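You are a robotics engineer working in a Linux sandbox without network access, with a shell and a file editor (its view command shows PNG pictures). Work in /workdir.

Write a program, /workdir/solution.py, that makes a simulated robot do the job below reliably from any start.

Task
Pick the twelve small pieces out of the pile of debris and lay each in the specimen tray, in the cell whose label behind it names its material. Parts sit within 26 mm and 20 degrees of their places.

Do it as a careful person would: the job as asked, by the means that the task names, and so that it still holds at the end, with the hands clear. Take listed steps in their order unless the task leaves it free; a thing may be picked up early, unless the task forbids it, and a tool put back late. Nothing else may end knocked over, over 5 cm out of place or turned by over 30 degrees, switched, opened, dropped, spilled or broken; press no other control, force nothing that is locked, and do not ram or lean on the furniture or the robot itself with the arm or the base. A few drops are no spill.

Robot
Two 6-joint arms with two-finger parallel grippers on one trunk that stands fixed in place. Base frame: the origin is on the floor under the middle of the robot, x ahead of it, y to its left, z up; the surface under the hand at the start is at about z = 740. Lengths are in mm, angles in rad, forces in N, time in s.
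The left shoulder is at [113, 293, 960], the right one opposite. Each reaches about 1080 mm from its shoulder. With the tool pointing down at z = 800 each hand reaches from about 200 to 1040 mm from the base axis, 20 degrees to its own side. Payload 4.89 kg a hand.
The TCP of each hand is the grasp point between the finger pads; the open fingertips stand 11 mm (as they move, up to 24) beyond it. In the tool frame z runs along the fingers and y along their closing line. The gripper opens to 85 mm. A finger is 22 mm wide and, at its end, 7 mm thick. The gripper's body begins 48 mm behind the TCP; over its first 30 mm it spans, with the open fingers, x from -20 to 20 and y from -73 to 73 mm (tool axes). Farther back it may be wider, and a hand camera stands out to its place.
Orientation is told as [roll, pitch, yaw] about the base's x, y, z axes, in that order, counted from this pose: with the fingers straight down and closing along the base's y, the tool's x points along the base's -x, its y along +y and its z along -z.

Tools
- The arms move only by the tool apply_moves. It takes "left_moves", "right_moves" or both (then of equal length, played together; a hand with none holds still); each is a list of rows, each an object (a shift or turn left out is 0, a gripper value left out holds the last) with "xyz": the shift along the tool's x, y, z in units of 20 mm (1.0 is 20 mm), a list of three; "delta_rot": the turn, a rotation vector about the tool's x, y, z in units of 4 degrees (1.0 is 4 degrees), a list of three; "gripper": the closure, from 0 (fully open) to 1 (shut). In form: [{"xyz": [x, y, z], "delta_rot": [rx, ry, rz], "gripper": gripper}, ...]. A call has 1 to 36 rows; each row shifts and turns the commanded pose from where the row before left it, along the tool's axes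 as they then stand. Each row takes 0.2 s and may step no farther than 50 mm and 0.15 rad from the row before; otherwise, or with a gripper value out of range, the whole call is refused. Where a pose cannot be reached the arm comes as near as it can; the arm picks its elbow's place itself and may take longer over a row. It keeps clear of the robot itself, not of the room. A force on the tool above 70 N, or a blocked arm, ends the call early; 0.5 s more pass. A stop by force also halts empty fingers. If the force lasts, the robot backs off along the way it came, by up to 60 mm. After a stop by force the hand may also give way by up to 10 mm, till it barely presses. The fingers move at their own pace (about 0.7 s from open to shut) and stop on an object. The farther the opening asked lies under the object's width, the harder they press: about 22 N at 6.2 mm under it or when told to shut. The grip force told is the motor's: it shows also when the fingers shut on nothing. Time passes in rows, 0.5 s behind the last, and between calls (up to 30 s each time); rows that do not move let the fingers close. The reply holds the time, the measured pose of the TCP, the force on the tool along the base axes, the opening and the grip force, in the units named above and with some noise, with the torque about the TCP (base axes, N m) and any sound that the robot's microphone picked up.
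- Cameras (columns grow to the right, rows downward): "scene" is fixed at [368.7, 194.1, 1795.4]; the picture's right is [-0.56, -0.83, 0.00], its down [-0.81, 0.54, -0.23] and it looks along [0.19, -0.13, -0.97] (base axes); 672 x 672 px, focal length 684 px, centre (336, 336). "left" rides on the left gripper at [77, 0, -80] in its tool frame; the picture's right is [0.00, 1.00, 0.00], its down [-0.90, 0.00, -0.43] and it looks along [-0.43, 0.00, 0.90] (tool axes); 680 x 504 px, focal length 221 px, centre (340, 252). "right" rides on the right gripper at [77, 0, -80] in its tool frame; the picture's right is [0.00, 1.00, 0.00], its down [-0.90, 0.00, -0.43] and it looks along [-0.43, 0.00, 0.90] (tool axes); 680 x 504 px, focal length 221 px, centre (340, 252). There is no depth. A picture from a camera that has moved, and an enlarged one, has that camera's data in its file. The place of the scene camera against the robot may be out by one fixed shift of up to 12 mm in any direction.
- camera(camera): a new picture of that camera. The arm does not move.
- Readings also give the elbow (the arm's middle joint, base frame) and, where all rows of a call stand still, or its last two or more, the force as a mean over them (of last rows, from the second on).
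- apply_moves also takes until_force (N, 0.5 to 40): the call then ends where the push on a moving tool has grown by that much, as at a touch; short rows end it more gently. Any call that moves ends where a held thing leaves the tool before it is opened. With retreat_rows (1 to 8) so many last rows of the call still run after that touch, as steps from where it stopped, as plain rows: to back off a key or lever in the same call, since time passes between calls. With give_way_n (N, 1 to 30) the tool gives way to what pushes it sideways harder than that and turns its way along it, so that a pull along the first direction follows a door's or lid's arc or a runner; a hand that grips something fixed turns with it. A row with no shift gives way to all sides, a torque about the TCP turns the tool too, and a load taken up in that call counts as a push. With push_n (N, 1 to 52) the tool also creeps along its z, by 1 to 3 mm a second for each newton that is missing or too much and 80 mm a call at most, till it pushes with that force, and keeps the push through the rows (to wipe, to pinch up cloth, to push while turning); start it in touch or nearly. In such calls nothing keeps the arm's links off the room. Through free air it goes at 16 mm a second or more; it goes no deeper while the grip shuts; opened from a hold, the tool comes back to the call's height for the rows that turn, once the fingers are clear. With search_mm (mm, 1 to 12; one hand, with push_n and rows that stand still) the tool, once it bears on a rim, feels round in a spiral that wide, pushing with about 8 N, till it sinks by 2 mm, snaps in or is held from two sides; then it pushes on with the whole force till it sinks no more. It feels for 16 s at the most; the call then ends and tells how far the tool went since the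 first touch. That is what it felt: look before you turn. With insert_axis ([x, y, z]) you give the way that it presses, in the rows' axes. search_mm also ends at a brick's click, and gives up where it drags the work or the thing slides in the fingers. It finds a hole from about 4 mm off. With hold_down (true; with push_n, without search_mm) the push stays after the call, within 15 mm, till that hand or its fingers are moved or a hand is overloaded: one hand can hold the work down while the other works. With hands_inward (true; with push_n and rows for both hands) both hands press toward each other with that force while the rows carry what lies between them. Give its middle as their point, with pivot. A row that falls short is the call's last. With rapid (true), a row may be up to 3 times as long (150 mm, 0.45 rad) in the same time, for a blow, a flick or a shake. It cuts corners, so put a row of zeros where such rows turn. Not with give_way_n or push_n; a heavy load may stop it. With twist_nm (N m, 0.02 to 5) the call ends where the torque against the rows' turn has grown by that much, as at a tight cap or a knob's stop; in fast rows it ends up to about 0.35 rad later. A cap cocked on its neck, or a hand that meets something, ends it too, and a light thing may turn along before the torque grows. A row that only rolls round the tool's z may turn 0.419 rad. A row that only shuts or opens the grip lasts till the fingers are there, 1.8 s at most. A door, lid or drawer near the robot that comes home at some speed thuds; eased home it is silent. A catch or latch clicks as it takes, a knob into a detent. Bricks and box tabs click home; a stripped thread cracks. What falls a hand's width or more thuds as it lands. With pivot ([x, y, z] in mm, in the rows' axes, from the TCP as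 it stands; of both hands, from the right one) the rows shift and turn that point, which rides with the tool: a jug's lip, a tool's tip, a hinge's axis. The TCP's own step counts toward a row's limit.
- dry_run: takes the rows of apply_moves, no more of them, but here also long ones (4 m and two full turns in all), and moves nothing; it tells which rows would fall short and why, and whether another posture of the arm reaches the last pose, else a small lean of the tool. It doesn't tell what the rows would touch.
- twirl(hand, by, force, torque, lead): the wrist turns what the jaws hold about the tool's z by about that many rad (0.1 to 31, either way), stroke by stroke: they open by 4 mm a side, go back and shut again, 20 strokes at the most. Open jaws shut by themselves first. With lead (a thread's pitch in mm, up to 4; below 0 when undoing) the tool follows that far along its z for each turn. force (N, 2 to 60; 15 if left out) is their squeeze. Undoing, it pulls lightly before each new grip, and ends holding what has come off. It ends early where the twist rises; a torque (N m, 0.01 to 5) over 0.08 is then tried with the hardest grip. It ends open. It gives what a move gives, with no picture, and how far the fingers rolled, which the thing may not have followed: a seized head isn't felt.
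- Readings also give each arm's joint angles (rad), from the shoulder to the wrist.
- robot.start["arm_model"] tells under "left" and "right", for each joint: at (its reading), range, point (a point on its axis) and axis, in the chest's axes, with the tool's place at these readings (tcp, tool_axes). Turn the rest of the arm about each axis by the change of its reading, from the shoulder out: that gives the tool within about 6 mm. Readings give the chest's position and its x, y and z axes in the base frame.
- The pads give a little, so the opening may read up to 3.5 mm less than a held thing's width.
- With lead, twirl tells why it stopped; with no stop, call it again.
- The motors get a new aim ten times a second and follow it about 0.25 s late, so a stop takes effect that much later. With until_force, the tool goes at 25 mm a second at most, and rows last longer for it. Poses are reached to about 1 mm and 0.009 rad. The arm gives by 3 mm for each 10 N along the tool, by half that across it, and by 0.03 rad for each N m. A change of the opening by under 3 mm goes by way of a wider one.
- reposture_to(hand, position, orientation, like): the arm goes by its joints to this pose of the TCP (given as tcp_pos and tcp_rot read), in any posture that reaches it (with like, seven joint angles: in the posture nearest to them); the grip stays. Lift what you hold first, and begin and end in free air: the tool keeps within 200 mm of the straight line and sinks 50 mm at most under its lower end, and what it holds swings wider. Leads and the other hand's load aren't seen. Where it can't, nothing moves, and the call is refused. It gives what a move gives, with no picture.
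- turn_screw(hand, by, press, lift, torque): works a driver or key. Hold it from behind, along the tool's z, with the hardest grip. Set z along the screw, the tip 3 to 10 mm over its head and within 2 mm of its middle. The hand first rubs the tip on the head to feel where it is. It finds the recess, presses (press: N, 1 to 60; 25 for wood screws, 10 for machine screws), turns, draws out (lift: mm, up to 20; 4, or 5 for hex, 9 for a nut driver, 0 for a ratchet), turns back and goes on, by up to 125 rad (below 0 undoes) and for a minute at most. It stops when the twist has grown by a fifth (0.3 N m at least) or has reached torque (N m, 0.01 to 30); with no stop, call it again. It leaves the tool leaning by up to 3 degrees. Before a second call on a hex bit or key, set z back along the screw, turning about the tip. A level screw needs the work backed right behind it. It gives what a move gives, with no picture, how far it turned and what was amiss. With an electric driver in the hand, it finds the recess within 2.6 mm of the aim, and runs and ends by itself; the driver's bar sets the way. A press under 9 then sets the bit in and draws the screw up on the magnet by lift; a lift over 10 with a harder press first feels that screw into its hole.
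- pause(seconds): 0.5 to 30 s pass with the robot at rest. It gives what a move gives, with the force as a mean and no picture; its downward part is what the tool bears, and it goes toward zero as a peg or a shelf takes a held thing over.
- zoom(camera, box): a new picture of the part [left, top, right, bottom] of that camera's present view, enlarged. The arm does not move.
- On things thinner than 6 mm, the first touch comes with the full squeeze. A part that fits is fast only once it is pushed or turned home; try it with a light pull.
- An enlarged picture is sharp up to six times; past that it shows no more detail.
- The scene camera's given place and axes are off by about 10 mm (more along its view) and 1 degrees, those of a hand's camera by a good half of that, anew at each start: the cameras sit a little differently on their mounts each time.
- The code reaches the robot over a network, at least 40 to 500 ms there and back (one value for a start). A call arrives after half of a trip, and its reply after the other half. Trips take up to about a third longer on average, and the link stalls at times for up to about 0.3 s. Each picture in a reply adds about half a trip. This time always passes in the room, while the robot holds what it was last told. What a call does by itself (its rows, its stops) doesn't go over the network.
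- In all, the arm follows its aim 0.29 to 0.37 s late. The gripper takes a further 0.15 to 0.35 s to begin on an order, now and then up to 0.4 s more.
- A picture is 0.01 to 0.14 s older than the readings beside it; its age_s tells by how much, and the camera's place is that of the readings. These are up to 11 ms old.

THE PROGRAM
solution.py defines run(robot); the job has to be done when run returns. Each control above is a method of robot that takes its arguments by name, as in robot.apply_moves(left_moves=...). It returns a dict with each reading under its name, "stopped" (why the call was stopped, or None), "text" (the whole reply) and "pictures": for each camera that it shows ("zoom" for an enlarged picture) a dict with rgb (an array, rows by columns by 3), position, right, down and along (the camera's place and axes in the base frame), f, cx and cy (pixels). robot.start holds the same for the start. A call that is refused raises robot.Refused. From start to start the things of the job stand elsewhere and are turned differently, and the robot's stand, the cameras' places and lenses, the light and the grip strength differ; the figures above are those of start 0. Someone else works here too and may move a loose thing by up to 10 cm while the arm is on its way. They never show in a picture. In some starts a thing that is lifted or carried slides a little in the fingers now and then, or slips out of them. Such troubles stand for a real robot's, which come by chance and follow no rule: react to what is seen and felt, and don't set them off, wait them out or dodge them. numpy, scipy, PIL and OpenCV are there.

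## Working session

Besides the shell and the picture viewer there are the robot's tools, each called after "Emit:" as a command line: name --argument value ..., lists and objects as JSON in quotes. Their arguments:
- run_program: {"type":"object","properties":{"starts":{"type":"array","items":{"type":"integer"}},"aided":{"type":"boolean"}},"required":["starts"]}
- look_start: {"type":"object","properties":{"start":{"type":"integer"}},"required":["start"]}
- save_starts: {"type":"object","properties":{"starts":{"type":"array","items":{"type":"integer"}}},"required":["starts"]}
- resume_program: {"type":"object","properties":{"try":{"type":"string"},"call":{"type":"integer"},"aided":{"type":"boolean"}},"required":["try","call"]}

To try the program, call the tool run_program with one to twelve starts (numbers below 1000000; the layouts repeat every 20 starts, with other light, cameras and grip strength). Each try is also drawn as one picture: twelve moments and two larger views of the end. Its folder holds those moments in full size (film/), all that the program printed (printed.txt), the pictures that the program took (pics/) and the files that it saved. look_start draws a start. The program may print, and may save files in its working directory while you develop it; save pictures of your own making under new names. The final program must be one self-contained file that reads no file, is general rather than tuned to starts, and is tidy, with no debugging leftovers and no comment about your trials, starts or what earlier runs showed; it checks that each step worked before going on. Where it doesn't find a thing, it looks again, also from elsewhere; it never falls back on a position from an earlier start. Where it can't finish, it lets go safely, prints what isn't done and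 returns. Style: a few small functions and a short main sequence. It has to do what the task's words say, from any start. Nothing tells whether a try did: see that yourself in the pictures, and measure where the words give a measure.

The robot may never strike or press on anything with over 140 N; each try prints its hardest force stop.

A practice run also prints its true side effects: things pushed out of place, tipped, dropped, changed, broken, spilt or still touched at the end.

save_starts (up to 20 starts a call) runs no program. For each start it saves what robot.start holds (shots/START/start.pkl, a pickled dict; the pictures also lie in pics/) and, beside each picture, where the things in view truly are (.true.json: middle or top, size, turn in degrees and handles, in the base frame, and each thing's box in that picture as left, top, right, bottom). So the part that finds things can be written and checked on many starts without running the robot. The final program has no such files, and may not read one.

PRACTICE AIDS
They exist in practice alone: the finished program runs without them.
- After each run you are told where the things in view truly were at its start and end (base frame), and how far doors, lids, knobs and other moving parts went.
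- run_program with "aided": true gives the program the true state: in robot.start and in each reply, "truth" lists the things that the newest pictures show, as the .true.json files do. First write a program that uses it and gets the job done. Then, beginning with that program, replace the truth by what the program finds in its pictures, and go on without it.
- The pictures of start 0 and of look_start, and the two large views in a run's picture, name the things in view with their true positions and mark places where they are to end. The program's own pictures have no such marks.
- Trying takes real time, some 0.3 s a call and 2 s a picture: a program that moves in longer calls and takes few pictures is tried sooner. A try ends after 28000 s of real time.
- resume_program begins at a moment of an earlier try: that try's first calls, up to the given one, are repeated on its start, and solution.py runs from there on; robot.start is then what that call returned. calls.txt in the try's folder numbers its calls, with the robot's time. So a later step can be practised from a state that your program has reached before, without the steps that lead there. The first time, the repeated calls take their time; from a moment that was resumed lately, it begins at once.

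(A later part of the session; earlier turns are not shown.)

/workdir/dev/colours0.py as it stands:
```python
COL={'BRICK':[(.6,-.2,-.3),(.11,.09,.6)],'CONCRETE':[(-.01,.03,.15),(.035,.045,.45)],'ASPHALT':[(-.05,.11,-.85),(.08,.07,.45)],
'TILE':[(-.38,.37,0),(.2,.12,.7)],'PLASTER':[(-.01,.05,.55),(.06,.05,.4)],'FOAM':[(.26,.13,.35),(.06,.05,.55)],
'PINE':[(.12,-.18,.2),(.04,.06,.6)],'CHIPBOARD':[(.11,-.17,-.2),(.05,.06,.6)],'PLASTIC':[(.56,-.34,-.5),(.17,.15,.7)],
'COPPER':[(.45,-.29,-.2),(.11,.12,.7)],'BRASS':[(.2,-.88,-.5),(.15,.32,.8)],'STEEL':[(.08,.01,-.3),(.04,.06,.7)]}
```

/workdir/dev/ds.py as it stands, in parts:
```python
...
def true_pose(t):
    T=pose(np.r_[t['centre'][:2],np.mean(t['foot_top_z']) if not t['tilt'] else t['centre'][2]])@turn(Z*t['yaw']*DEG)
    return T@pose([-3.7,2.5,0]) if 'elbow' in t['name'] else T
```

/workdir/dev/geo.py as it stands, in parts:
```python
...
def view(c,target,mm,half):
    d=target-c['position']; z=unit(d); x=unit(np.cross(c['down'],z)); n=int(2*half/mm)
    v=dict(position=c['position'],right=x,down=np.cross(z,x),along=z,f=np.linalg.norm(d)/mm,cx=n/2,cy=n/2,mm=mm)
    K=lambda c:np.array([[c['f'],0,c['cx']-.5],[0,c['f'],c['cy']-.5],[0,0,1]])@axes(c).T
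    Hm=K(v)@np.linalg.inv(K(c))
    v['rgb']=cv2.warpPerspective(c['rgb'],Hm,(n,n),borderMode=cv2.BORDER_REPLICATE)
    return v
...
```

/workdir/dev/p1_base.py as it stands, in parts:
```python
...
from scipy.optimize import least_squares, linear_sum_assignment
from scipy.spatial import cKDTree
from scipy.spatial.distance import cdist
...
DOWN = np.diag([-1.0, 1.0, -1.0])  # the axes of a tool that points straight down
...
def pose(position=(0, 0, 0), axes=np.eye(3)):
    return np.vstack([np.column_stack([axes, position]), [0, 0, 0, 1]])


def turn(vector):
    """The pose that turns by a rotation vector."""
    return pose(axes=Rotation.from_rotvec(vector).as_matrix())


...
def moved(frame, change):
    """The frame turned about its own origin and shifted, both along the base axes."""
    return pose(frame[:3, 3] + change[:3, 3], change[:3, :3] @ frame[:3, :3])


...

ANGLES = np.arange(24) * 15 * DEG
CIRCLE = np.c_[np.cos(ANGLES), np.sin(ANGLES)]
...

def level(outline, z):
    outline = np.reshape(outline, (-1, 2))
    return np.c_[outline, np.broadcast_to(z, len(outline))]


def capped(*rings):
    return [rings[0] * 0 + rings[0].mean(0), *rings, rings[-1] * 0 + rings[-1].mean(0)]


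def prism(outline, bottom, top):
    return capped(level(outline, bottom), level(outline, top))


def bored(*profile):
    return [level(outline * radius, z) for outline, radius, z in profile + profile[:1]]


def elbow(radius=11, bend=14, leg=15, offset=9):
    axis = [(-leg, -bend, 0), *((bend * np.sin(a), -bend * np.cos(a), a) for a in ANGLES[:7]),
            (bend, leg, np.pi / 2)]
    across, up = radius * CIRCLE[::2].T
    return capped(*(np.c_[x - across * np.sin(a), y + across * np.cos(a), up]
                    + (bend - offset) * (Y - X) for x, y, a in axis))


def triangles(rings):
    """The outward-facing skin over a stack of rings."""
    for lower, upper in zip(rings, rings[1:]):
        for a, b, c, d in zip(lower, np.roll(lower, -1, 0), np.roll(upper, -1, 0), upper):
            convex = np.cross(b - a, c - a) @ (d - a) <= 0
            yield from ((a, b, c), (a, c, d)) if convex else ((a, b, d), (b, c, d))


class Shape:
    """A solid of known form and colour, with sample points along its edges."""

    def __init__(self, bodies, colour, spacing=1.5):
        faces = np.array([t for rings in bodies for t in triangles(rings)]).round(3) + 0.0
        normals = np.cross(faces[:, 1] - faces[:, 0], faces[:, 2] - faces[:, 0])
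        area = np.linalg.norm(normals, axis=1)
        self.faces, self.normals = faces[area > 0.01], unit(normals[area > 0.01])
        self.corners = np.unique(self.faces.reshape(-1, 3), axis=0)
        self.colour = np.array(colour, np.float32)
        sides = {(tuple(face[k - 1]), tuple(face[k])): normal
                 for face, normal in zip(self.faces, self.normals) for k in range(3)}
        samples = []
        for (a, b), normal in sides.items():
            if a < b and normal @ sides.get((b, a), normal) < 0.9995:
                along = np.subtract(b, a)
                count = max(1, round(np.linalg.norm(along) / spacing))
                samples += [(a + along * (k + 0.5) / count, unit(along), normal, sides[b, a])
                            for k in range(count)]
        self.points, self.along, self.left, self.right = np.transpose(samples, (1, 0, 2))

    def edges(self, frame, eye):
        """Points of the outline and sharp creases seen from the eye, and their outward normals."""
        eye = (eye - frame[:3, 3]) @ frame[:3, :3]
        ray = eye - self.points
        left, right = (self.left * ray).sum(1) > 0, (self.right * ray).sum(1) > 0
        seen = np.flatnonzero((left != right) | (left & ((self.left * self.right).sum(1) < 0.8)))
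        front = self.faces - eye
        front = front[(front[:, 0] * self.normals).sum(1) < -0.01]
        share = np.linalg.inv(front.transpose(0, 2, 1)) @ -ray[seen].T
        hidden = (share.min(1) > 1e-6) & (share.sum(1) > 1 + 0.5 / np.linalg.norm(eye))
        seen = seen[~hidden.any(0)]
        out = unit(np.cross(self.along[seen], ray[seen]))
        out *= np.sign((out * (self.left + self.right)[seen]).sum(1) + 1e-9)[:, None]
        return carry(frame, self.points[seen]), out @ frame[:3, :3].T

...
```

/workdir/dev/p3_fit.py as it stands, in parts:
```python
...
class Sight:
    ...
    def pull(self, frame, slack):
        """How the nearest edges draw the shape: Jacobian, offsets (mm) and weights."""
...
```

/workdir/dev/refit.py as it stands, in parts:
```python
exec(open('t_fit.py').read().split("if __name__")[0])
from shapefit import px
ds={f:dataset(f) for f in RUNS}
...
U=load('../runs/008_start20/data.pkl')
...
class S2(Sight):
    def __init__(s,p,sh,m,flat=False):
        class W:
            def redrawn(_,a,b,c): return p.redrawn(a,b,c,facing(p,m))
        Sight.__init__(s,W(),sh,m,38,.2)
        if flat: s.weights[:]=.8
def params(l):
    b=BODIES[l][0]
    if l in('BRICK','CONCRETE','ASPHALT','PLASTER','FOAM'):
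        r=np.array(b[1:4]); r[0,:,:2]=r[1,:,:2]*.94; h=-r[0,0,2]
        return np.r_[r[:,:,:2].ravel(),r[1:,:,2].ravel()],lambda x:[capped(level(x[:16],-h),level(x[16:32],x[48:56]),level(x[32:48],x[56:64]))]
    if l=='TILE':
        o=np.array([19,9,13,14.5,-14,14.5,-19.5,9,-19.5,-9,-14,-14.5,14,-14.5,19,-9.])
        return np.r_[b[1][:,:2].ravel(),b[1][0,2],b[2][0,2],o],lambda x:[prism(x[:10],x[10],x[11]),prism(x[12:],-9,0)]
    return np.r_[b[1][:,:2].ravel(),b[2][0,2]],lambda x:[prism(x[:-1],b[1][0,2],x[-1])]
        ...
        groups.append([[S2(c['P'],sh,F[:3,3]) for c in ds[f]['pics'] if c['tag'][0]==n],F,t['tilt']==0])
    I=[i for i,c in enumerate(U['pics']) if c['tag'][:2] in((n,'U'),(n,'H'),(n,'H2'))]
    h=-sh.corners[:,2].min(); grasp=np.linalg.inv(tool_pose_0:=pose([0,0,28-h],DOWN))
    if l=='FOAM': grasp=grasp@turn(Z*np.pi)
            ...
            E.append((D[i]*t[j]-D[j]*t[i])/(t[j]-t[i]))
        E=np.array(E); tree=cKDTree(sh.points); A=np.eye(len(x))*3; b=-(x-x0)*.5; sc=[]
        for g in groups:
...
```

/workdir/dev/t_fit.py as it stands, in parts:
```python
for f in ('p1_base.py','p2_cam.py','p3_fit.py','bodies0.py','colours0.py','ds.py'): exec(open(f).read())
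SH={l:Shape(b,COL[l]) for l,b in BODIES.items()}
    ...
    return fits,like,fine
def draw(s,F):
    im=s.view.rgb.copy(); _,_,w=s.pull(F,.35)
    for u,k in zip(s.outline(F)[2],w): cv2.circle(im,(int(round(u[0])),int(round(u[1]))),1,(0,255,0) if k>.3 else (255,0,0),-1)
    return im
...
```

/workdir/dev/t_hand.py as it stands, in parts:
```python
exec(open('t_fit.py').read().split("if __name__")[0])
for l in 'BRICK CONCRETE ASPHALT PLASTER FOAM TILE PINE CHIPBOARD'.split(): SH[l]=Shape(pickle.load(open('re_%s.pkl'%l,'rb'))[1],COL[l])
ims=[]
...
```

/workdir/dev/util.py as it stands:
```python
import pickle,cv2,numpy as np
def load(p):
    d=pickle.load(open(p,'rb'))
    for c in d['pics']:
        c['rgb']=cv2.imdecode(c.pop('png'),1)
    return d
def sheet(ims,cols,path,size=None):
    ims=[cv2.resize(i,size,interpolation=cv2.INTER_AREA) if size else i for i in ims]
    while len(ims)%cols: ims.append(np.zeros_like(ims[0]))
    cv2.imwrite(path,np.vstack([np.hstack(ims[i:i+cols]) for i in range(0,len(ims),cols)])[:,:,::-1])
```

```bash
cd /workdir/dev; python - <<'E'
s=open('refit.py').read()
s=s.replace("A=np.eye(len(x))*3; b=-(x-x0)*.5;","pw=np.full(len(x),.5); pw[32:48]=4; pw[56:]=6; pw=pw if len(x)==64 else pw*0+.5; A=np.diag(pw+2.5); b=-(x-x0)*pw;")
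s=s.replace("r[0,:,:2]=r[1,:,:2]*.94;","r[0,:,:2]=r[1,:,:2]*.94; r[2,:,:2]=.5*r[2,:,:2]+.31*r[1,:,:2]; r[2,:,2]=-r[0,0,2]-.6;")
s=s.replace("if c['tag'][:2] in((n,'U'),(n,'H'),(n,'H2'))]","if c['tag'][:2] in((n,'U'),(n,'H'))]").replace("h=-sh.corners[:,2].min(); grasp","h=-sh.corners[:,2].min(); grasp")
open('refit.py','w').write(s)
E
export OMP_NUM_THREADS=1 OPENBLAS_NUM_THREADS=1; python refit.py BRICK CONCRETE ASPHALT PLASTER FOAM
python - <<'E'
from util import *
sheet(sum([(pickle.load(open('re_%s.pkl'%l,'rb'))[2]*2)[:6] for l in 'BRICK CONCRETE ASPHALT PLASTER FOAM'.split()],[]),6,'a.png',(270,270))
E
```

```text
BRICK 25 0.639 0.561 [21.9, 9.1, 15.3, 14.1, -16.4, 15.1, -21.1, 7.9, -21.3, -11.4, -15.7, -15.6, 17.0, -14.3, 22.5, -10.1, 21.5, 10.0, 15.0, 15.2, -17.0, 15.2, -21.6, 8.4, -23.2, -12.2, -16.5, -16.3, 17.4, -16.0, 24.0, -10.9, 14.1, 6.1, 9.3, 9.5, -9.7, 8.9, -12.9, 5.1, -13.1, -7.5, -10.1, -9.9, 10.8, -10.0, 14.7, -6.3, 6.4, 5.1, 4.9, 5.8, 5.4, 6.5, 5.5, 4.2, 13.8, 13.5, 13.7, 14.0, 14.3, 14.4, 14.3, 13.7]
CONCRETE 26 0.587 0.509 [21.5, 12.0, 14.8, 15.9, -16.3, 18.0, -19.3, 10.2, -21.3, -13.4, -14.5, -14.3, 16.6, -15.7, 20.5, -10.2, 22.7, 11.9, 15.2, 16.8, -16.5, 18.0, -21.2, 10.4, -21.9, -12.1, -15.6, -16.5, 17.2, -16.5, 22.2, -10.2, 14.9, 8.2, 9.8, 11.3, -9.4, 10.8, -13.2, 7.2, -13.2, -8.8, -9.6, -9.0, 10.8, -10.4, 14.1, -6.1, 7.0, 5.7, 5.8, 4.8, 7.5, 6.4, 7.8, 6.4, 13.5, 13.7, 14.4, 14.0, 14.3, 14.4, 14.3, 13.6]
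ASPHALT 26 0.572 0.532 [19.5, 10.9, 13.2, 16.1, -15.2, 15.6, -19.2, 8.7, -18.6, -11.6, -12.8, -14.8, 13.4, -14.9, 19.8, -9.8, 20.1, 11.5, 14.0, 16.8, -16.6, 16.6, -20.1, 9.3, -21.3, -12.1, -14.7, -16.5, 15.3, -14.8, 21.4, -10.1, 12.2, 7.1, 9.4, 9.6, -10.4, 10.3, -12.7, 6.3, -13.6, -7.3, -10.0, -9.4, 10.1, -9.4, 13.5, -6.8, 5.2, 6.2, 6.2, 4.1, 6.2, 5.6, 5.8, 5.9, 12.2, 12.5, 12.6, 12.4, 12.2, 12.0, 12.1, 12.2]
PLASTER 26 0.546 0.532 [20.3, 11.1, 12.4, 13.7, -13.0, 13.4, -19.2, 8.3, -20.8, -11.5, -13.3, -14.3, 12.9, -13.8, 19.1, -9.1, 22.5, 11.1, 13.4, 14.8, -15.4, 14.5, -22.1, 9.4, -21.5, -11.6, -14.7, -15.0, 15.5, -14.6, 21.2, -9.7, 14.5, 7.1, 8.7, 9.9, -10.0, 9.2, -14.1, 5.8, -12.9, -6.9, -9.4, -9.7, 9.9, -8.9, 14.0, -6.4, 5.4, 5.0, 4.8, 3.6, 4.3, 5.8, 3.7, 3.8, 11.2, 10.9, 10.7, 11.1, 11.0, 10.9, 11.3, 11.2]
FOAM 26 0.693 0.566 [22.8, 12.5, 13.1, 16.3, -16.6, 16.3, -21.3, 11.4, -21.5, -12.2, -15.8, -16.0, 17.4, -16.3, 20.6, -10.1, 23.9, 13.1, 14.1, 16.9, -18.3, 18.4, -22.8, 10.4, -23.0, -12.9, -17.2, -18.2, 16.8, -17.3, 22.7, -11.3, 13.8, 11.5, 9.2, 11.7, -10.6, 10.8, -13.9, 6.9, -15.0, -8.0, -11.2, -9.0, 10.0, -9.9, 13.9, -7.1, 7.9, 8.2, 4.8, 5.5, 5.8, 8.2, 4.4, 8.2, 14.8, 15.3, 15.9, 15.6, 16.2, 15.5, 14.9, 15.1]
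```

View /workdir/dev/a.png

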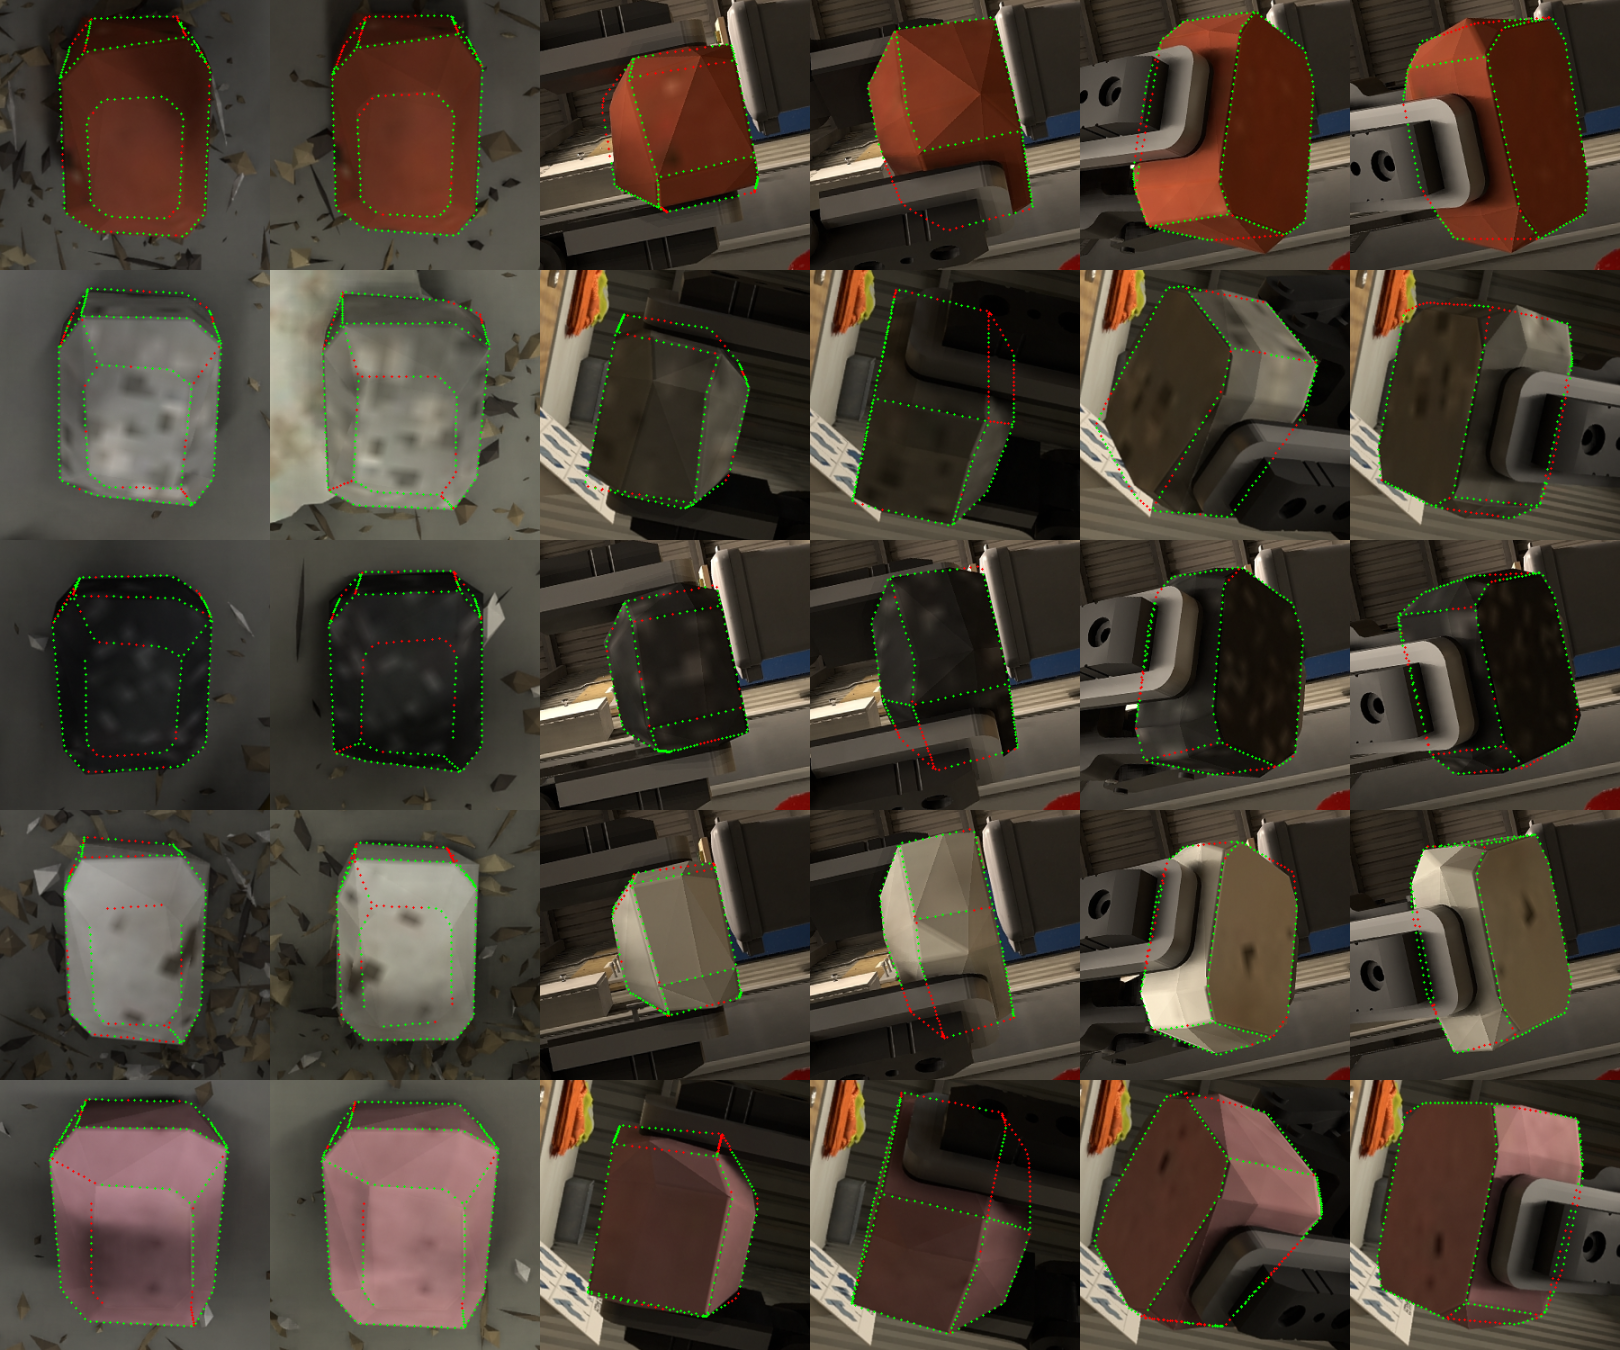

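```bash
cd /workdir/dev; python - <<'E'
s=open('refit.py').read()
s=s.replace("r=np.array(b[1:4]);","r=np.array(b[1:4]); r[1,2,0]={'BRICK':-19.5,'PLASTER':-19.5}.get(l,r[1,2,0]);")
s=s.replace("pw[56:]=6;","pw[56:]=1e4;")
open('refit.py','w').write(s)
E
export OMP_NUM_THREADS=1 OPENBLAS_NUM_THREADS=1; python refit.py BRICK CONCRETE ASPHALT PLASTER FOAM | cut -c1-330
python - <<'E'
from util import *
sheet(sum([(pickle.load(open('re_%s.pkl'%l,'rb'))[2]*2)[:3] for l in 'BRICK PLASTER'.split()],[]),6,'a.png',(300,300))
E
```

```text
BRICK 25 0.623 0.549 [21.7, 9.6, 15.3, 14.3, -17.0, 15.0, -21.3, 7.7, -21.4, -11.5, -15.8, -15.7, 16.6, -14.3, 22.3, -10.1, 21.4, 10.0, 14.8, 15.3, -17.3, 15.1, -21.8, 8.3, -23.4, -12.3, -16.6, -16.4, 17.3, -15.9, 23.9, -10.9, 14.1, 6.3, 9.6, 9.6, -10.3, 8.8, -13.0, 5.2, -13.2, -7.5, -10.1, -9.9, 10.7, -9.9, 14.9, -6.2, 6.3, 5.0
CONCRETE 26 0.566 0.493 [21.5, 12.0, 14.7, 15.9, -16.4, 17.9, -19.3, 10.1, -21.1, -13.6, -14.4, -14.4, 16.6, -15.7, 20.3, -10.3, 22.7, 12.0, 15.1, 16.9, -16.6, 17.8, -21.2, 10.3, -21.9, -12.3, -15.5, -16.6, 17.3, -16.4, 22.3, -10.1, 14.6, 8.1, 9.9, 11.3, -9.5, 10.7, -13.0, 7.0, -13.2, -7.4, -9.4, -9.1, 10.8, -10.4, 13.9, -6.1, 7
ASPHALT 26 0.568 0.528 [19.5, 10.9, 13.2, 16.1, -15.3, 15.6, -19.2, 8.8, -18.5, -11.6, -12.8, -14.9, 13.5, -14.9, 19.8, -9.8, 20.1, 11.5, 13.9, 16.9, -16.6, 16.6, -20.1, 9.3, -21.2, -12.1, -14.6, -16.5, 15.3, -14.8, 21.4, -10.1, 12.3, 7.1, 9.3, 9.5, -10.5, 10.3, -12.7, 6.4, -13.5, -7.1, -9.8, -9.3, 10.1, -9.4, 13.3, -8.1, 5.2, 6
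PLASTER 26 0.551 0.521 [20.1, 11.2, 12.6, 13.8, -17.0, 14.7, -19.1, 8.1, -20.8, -11.6, -13.4, -14.3, 13.1, -13.8, 19.5, -9.2, 22.4, 11.1, 13.4, 14.8, -20.4, 14.3, -22.2, 8.8, -21.5, -11.7, -14.6, -15.2, 15.6, -14.5, 21.2, -9.6, 14.5, 7.0, 8.7, 9.9, -11.2, 9.0, -14.1, 5.8, -12.9, -6.9, -9.3, -9.8, 10.0, -9.0, 14.0, -6.6, 5.5, 5.0
FOAM 26 0.686 0.551 [22.6, 12.5, 13.0, 16.3, -16.6, 16.3, -21.3, 11.3, -21.6, -12.1, -15.9, -16.0, 17.3, -16.3, 20.6, -10.1, 23.9, 13.2, 14.0, 16.9, -18.3, 18.3, -22.9, 10.4, -23.1, -12.9, -17.2, -18.2, 16.7, -17.3, 22.6, -11.3, 14.6, 11.3, 9.2, 11.6, -10.7, 10.9, -14.0, 6.8, -15.0, -8.0, -11.2, -9.3, 10.0, -9.7, 14.3, -6.8, 7.8
```

View /workdir/dev/a.png

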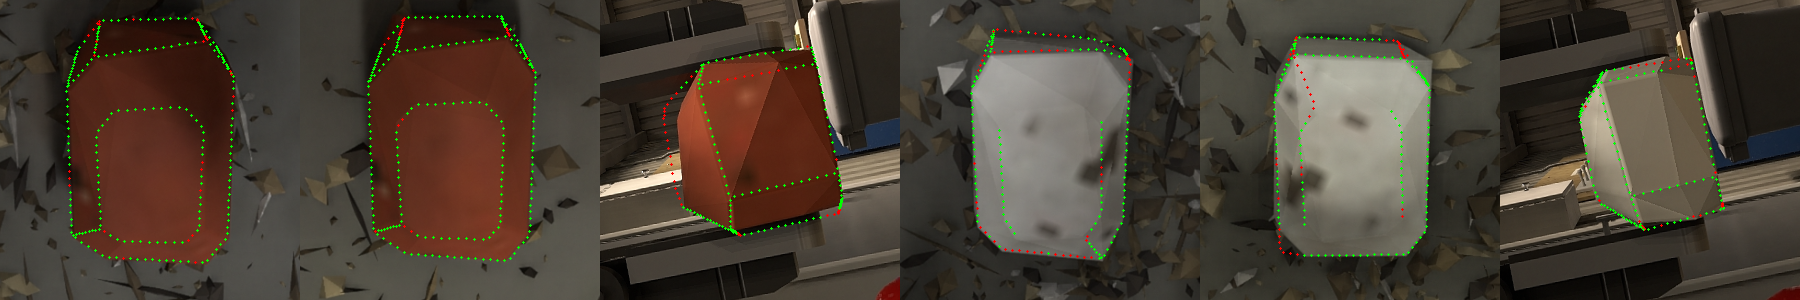

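```bash
cd /workdir/dev; python - <<'E'
s=open('p1_base.py').read()
a=s.index("def level("); b=s.index("class Shape:")
s=s[:a]+'''def level(outline, z):
    outline = np.reshape(outline, (-1, 2))
    return np.c_[outline, np.full(len(outline), z)]


def skin(rings):
    """The outward-facing triangles over a stack of rings."""
    return [triangle for lower, upper in zip(rings, rings[1:])
            for a, b, c, d in zip(lower, np.roll(lower, -1, 0), np.roll(upper, -1, 0), upper)
            for triangle in ((a, b, c), (a, c, d))]


def capped(*rings):
    return skin([rings[0] * 0 + rings[0].mean(0), *rings, rings[-1] * 0 + rings[-1].mean(0)])


def prism(outline, bottom, top):
    return capped(level(outline, bottom), level(outline, top))


def bored(*profile):
    return skin([level(outline * radius, z) for outline, radius, z in profile + profile[:1]])


def lump(corners):
    corners = np.reshape(corners, (-1, 3))
    return [t if np.linalg.det(t) > 0 else t[::-1] for t in corners[ConvexHull(corners).simplices]]


def elbow(radius=11, bend=14, leg=15, offset=9):
    axis = [(-leg, -bend, 0), *((bend * np.sin(a), -bend * np.cos(a), a) for a in ANGLES[:7]),
            (bend, leg, np.pi / 2)]
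    across, up = radius * CIRCLE[::2].T
    return capped(*(np.c_[x - across * np.sin(a), y + across * np.cos(a), up]
                    + (bend - offset) * (Y - X) for x, y, a in axis))


'''+s[b:]
s=s.replace("def __init__(self, bodies, colour, spacing=1.5):\n        faces = np.array([t for rings in bodies for t in triangles(rings)]).round(3) + 0.0","def __init__(self, faces, colour, spacing=1.5):\n        faces = np.round(faces, 3) + 0.0")
s=s.replace("from scipy.spatial import cKDTree","from scipy.spatial import ConvexHull, cKDTree")
s=s.replace("(self.left * self.right).sum(1) < 0.8)","(self.left * self.right).sum(1) < CREASE)").replace("ANGLES = np.arange(24)","CREASE = 0.8\nANGLES = np.arange(24)")
open('p1_base.py','w').write(s)
import pickle,numpy as np
X={l:pickle.load(open('re_%s.pkl'%l,'rb'))[0] for l in 'BRICK CONCRETE ASPHALT PLASTER FOAM TILE PINE CHIPBOARD'.split()}
pickle.dump(X,open('x3.pkl','wb'))
E
cat > refit2.py <<'E'
for f in ('p1_base.py','p2_cam.py','p3_fit.py','colours0.py','ds.py'): exec(open(f).read())
t=open('t_fit.py').read(); exec(t[t.index("def draw"):t.index("if __name__")])
t=open('refit.py').read(); exec(t[t.index("ds={"):t.index("def params")])
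X3=pickle.load(open('x3.pkl','rb')); CREASE=.95
for l in sys.argv[1:]:
    n=L2N[l]; x=X3[l]; h={'BRICK':15,'CONCRETE':15,'ASPHALT':13,'PLASTER':11.5,'FOAM':16}[l]
    mid=np.c_[x[16:32].reshape(8,2),x[48:56]]; bot=level(x[:16],-h); top=np.c_[x[32:48].reshape(8,2),x[56:64]]
    if l=='PLASTER': mid[2,0]=-15.5; bot[2,:2]=(-13,13.4)
    low=mid*1.02; low[:,2]=-.35*h
    if l=='PLASTER': low[2,:2]=(-19.5,15)
    V=np.vstack([bot,low,mid,top]); V0=V.copy(); sh=Shape(lump(V),COL[l]); groups=[]
    pw=np.ones((32,3))*.4; pw[:8,2]=1e5; pw[24:]=(2,2,6); pw=pw.ravel()
    for f,m,F in keep:
        if m!=n: continue
        t=ds[f]['truth'][n]; T=true_pose(t)
        if t['tilt']==0: F=T
        elif F[2,2]<0: continue
        groups.append([[S2(c['P'],sh,F[:3,3]) for c in ds[f]['pics'] if c['tag'][0]==n],F,t['tilt']==0])
    I=[i for i,c in enumerate(U['pics']) if c['tag'][:2]==(n,'U')]
    grasp=np.linalg.inv(pose([0,0,28-h],DOWN))
    if l=='FOAM': grasp=grasp@turn(Z*np.pi)
    held=[(S2(U['pics'][i]['P'],sh,(U['tools'][i]@grasp)[:3,3],True),U['tools'][i]) for i in I]
    for slack in [2,2,1.5,1.5,1,1,1,.7,.7,.5]:
        A=np.zeros((6,6)); b=np.zeros(6)
        for s,T in held:
            J,e,w=s.pull(T@grasp,slack); R=T[:3,:3]; J=np.c_[J[:,:3]@R,J[:,3:]@R]; A+=J.T*w@J; b+=J.T*w@e
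        st=np.linalg.solve(A,b); grasp=moved(grasp,pose(st[:3])@turn(st[3:]))
    groups+=[[[s],T@grasp,False] for s,T in held]
    for it,slack in enumerate([1.2]*6+[.8]*8+[.5]*8+[.35]*8):
        sh=Shape(lump(V),COL[l]); E=np.zeros((len(sh.points),32))
        for k,(p,a) in enumerate(zip(sh.points,sh.along)):
            t=(V-p)@a; on=np.linalg.norm(V-p-t[:,None]*a,axis=1)<.02
            i=np.flatnonzero(on&(t<0))[t[on&(t<0)].argmax()]; j=np.flatnonzero(on&(t>0))[t[on&(t>0)].argmin()]
            E[k,i]=t[j]/(t[j]-t[i]); E[k,j]=-t[i]/(t[j]-t[i])
        tree=cKDTree(sh.points); A=np.diag(pw+2.5); b=-(V-V0).ravel()*pw; sc=[]
        for g in groups:
            for s in g[0]: s.shape=sh
            pulls=[s.pull(g[1],slack) for s in g[0]]; J,e,w=map(np.concatenate,zip(*pulls)); R=g[1][:3,:3]
            P=np.vstack([s.outline(g[1])[0] for s in g[0]]); k=tree.query((P-g[1][:3,3])@R)[1]
            eye=np.vstack([np.tile(s.view.eye,(len(p[1]),1)) for s,p in zip(g[0],pulls)]); ray=(eye-P)@R
            sil=((sh.left[k]*ray).sum(1)>0)!=((sh.right[k]*ray).sum(1)>0); w=w*np.where(sil,1,.4)
            K=(E[k][:,:,None]*(J[:,:3]@R)[:,None]).reshape(len(k),-1)
            stiff=np.diag([1,1,1e4,1e7,1e7,300] if g[2] else [5,5,5,1500,1500,1500])
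            st=np.linalg.solve(J.T*w@J+stiff,J.T*w@e); g[1]=moved(g[1],pose(st[:3])@turn(st[3:]))
            e=e-J@st; A+=K.T*w@K; b+=K.T*w@e; sc.append(w[sil].mean())
        V=V+np.linalg.solve(A,b).reshape(-1,3)
    V=V.round(1); V=V[np.sort(ConvexHull(V).vertices)]
    print(l,len(V),np.mean(sc[:len(sc)-len(held)]).round(3),np.mean(sc[-len(held):]).round(3),flush=True)
    pickle.dump((V,[draw(g[0][-1],g[1])[40:340,40:340] for g in groups[:2]+groups[-13:-1:3]]),open('hull_%s.pkl'%l,'wb'))
E
python refit2.py BRICK CONCRETE ASPHALT PLASTER FOAM
python - <<'E'
from util import *
sheet(sum([(pickle.load(open('hull_%s.pkl'%l,'rb'))[1]*2)[:6] for l in 'BRICK CONCRETE ASPHALT PLASTER FOAM'.split()],[]),6,'a.png',(250,250))
E
```

```text
BRICK 32 0.706 0.586
CONCRETE 32 0.701 0.564
ASPHALT 31 0.7 0.622
PLASTER 31 0.623 0.626
FOAM 32 0.751 0.622
```

View /workdir/dev/a.png

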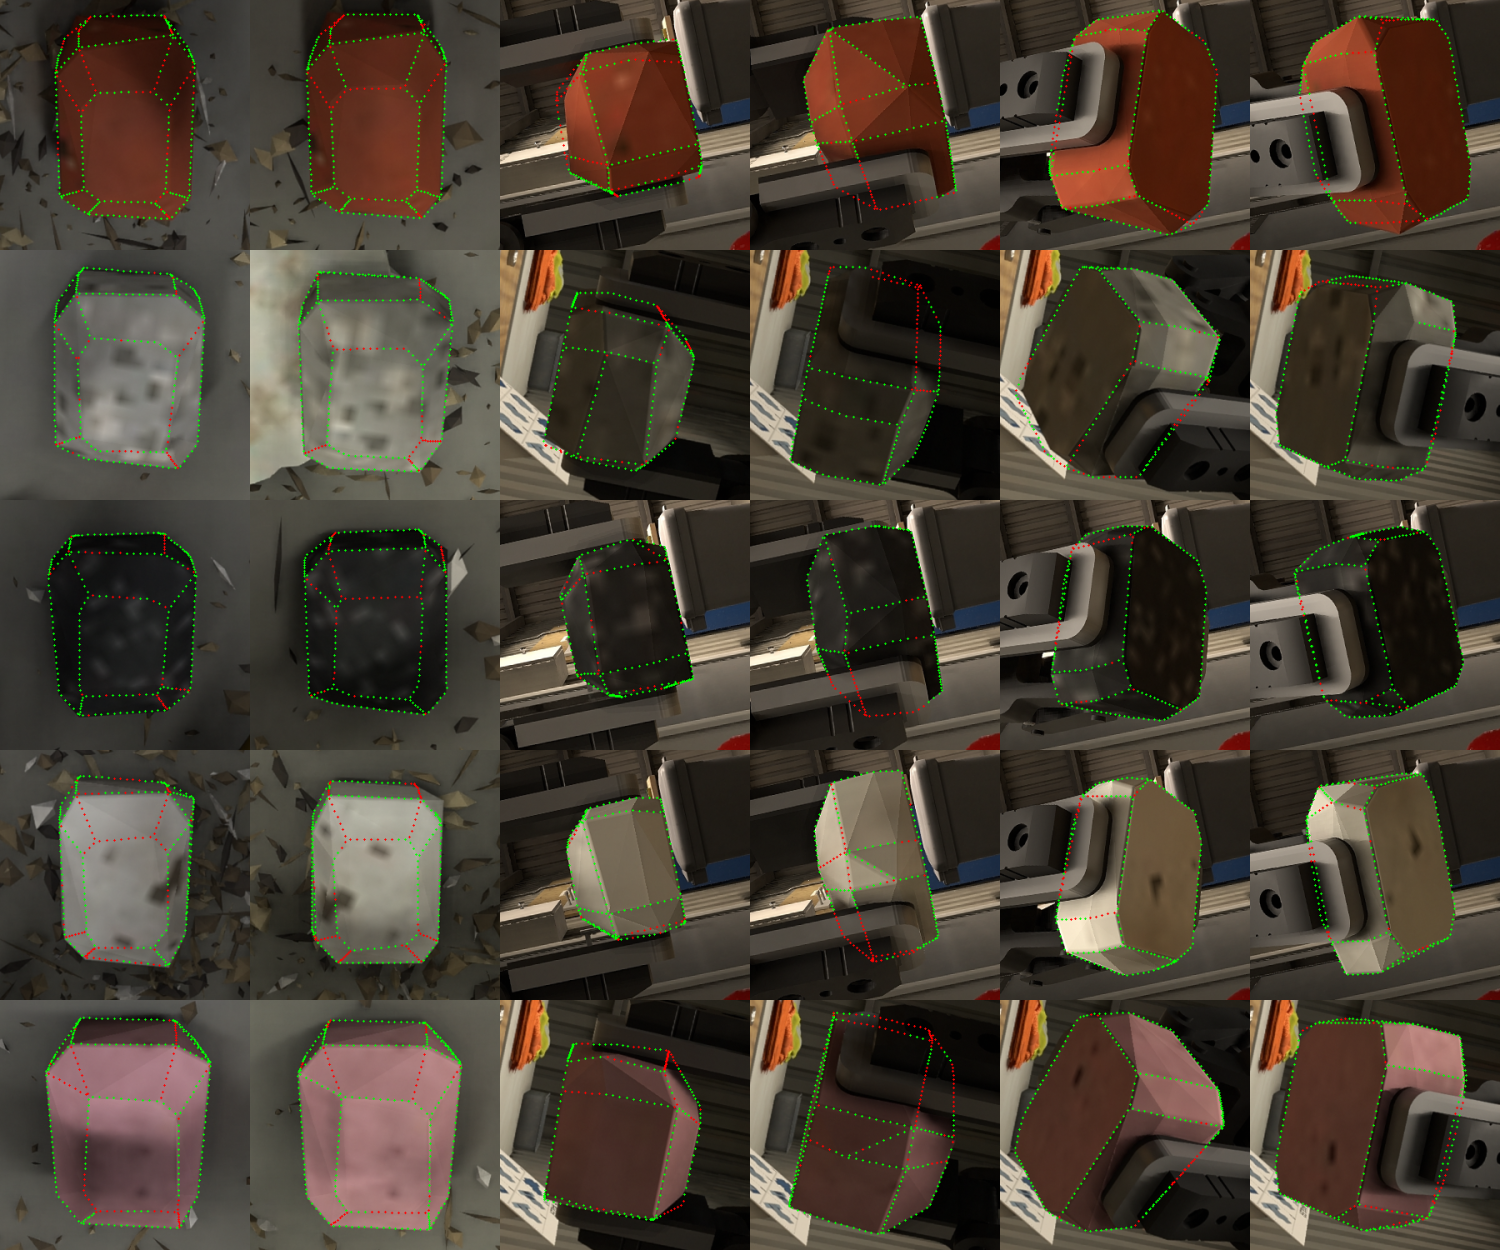

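```bash
cd /workdir/dev; sed -i "s/if l=='PLASTER': low\[2,:2\]=(-19.5,15)/if l=='PLASTER': low[2,:2]=(-19.5,15); low[6]=(20,-15,-2)/" refit2.py; python refit2.py PLASTER
cat > mkshapes.py <<'E'
import pickle,numpy as np,textwrap
X3=pickle.load(open('x3.pkl','rb'))
def nums(v): return ', '.join(('%g'%x).replace('-0,','0,') for x in (np.round(np.ravel(v),1)+0.))
def wrap(name,v): return '\n'.join(textwrap.wrap(name+' ['+nums(v)+'],',108,subsequent_indent=' '*8))
out=['# Corners of the broken pieces about their middles: x, y, z of the lumps, x, y of the flat ones.','CORNERS = {']
for l in 'BRICK CONCRETE ASPHALT PLASTER FOAM'.split(): out.append(wrap('    "%s":'%l,pickle.load(open('hull_%s.pkl'%l,'rb'))[0]))
out+=[wrap('    "TILE":',X3['TILE'][:10]),wrap('    "MORTAR":',X3['TILE'][12:]),wrap('    "PINE":',X3['PINE'][:-1]),wrap('    "CHIPBOARD":',X3['CHIPBOARD'][:-1]),'}']
open('p1b_corners.py','w').write('\n'.join(out)+'\n')
E
python mkshapes.py; wc p1b_corners.py; python - <<'E'
from util import *
sheet(pickle.load(open('hull_PLASTER.pkl','rb'))[1],6,'a.png',(250,250))
E
```

```text
PLASTER 32 0.629 0.633
  40  593 3778 p1b_corners.py
```

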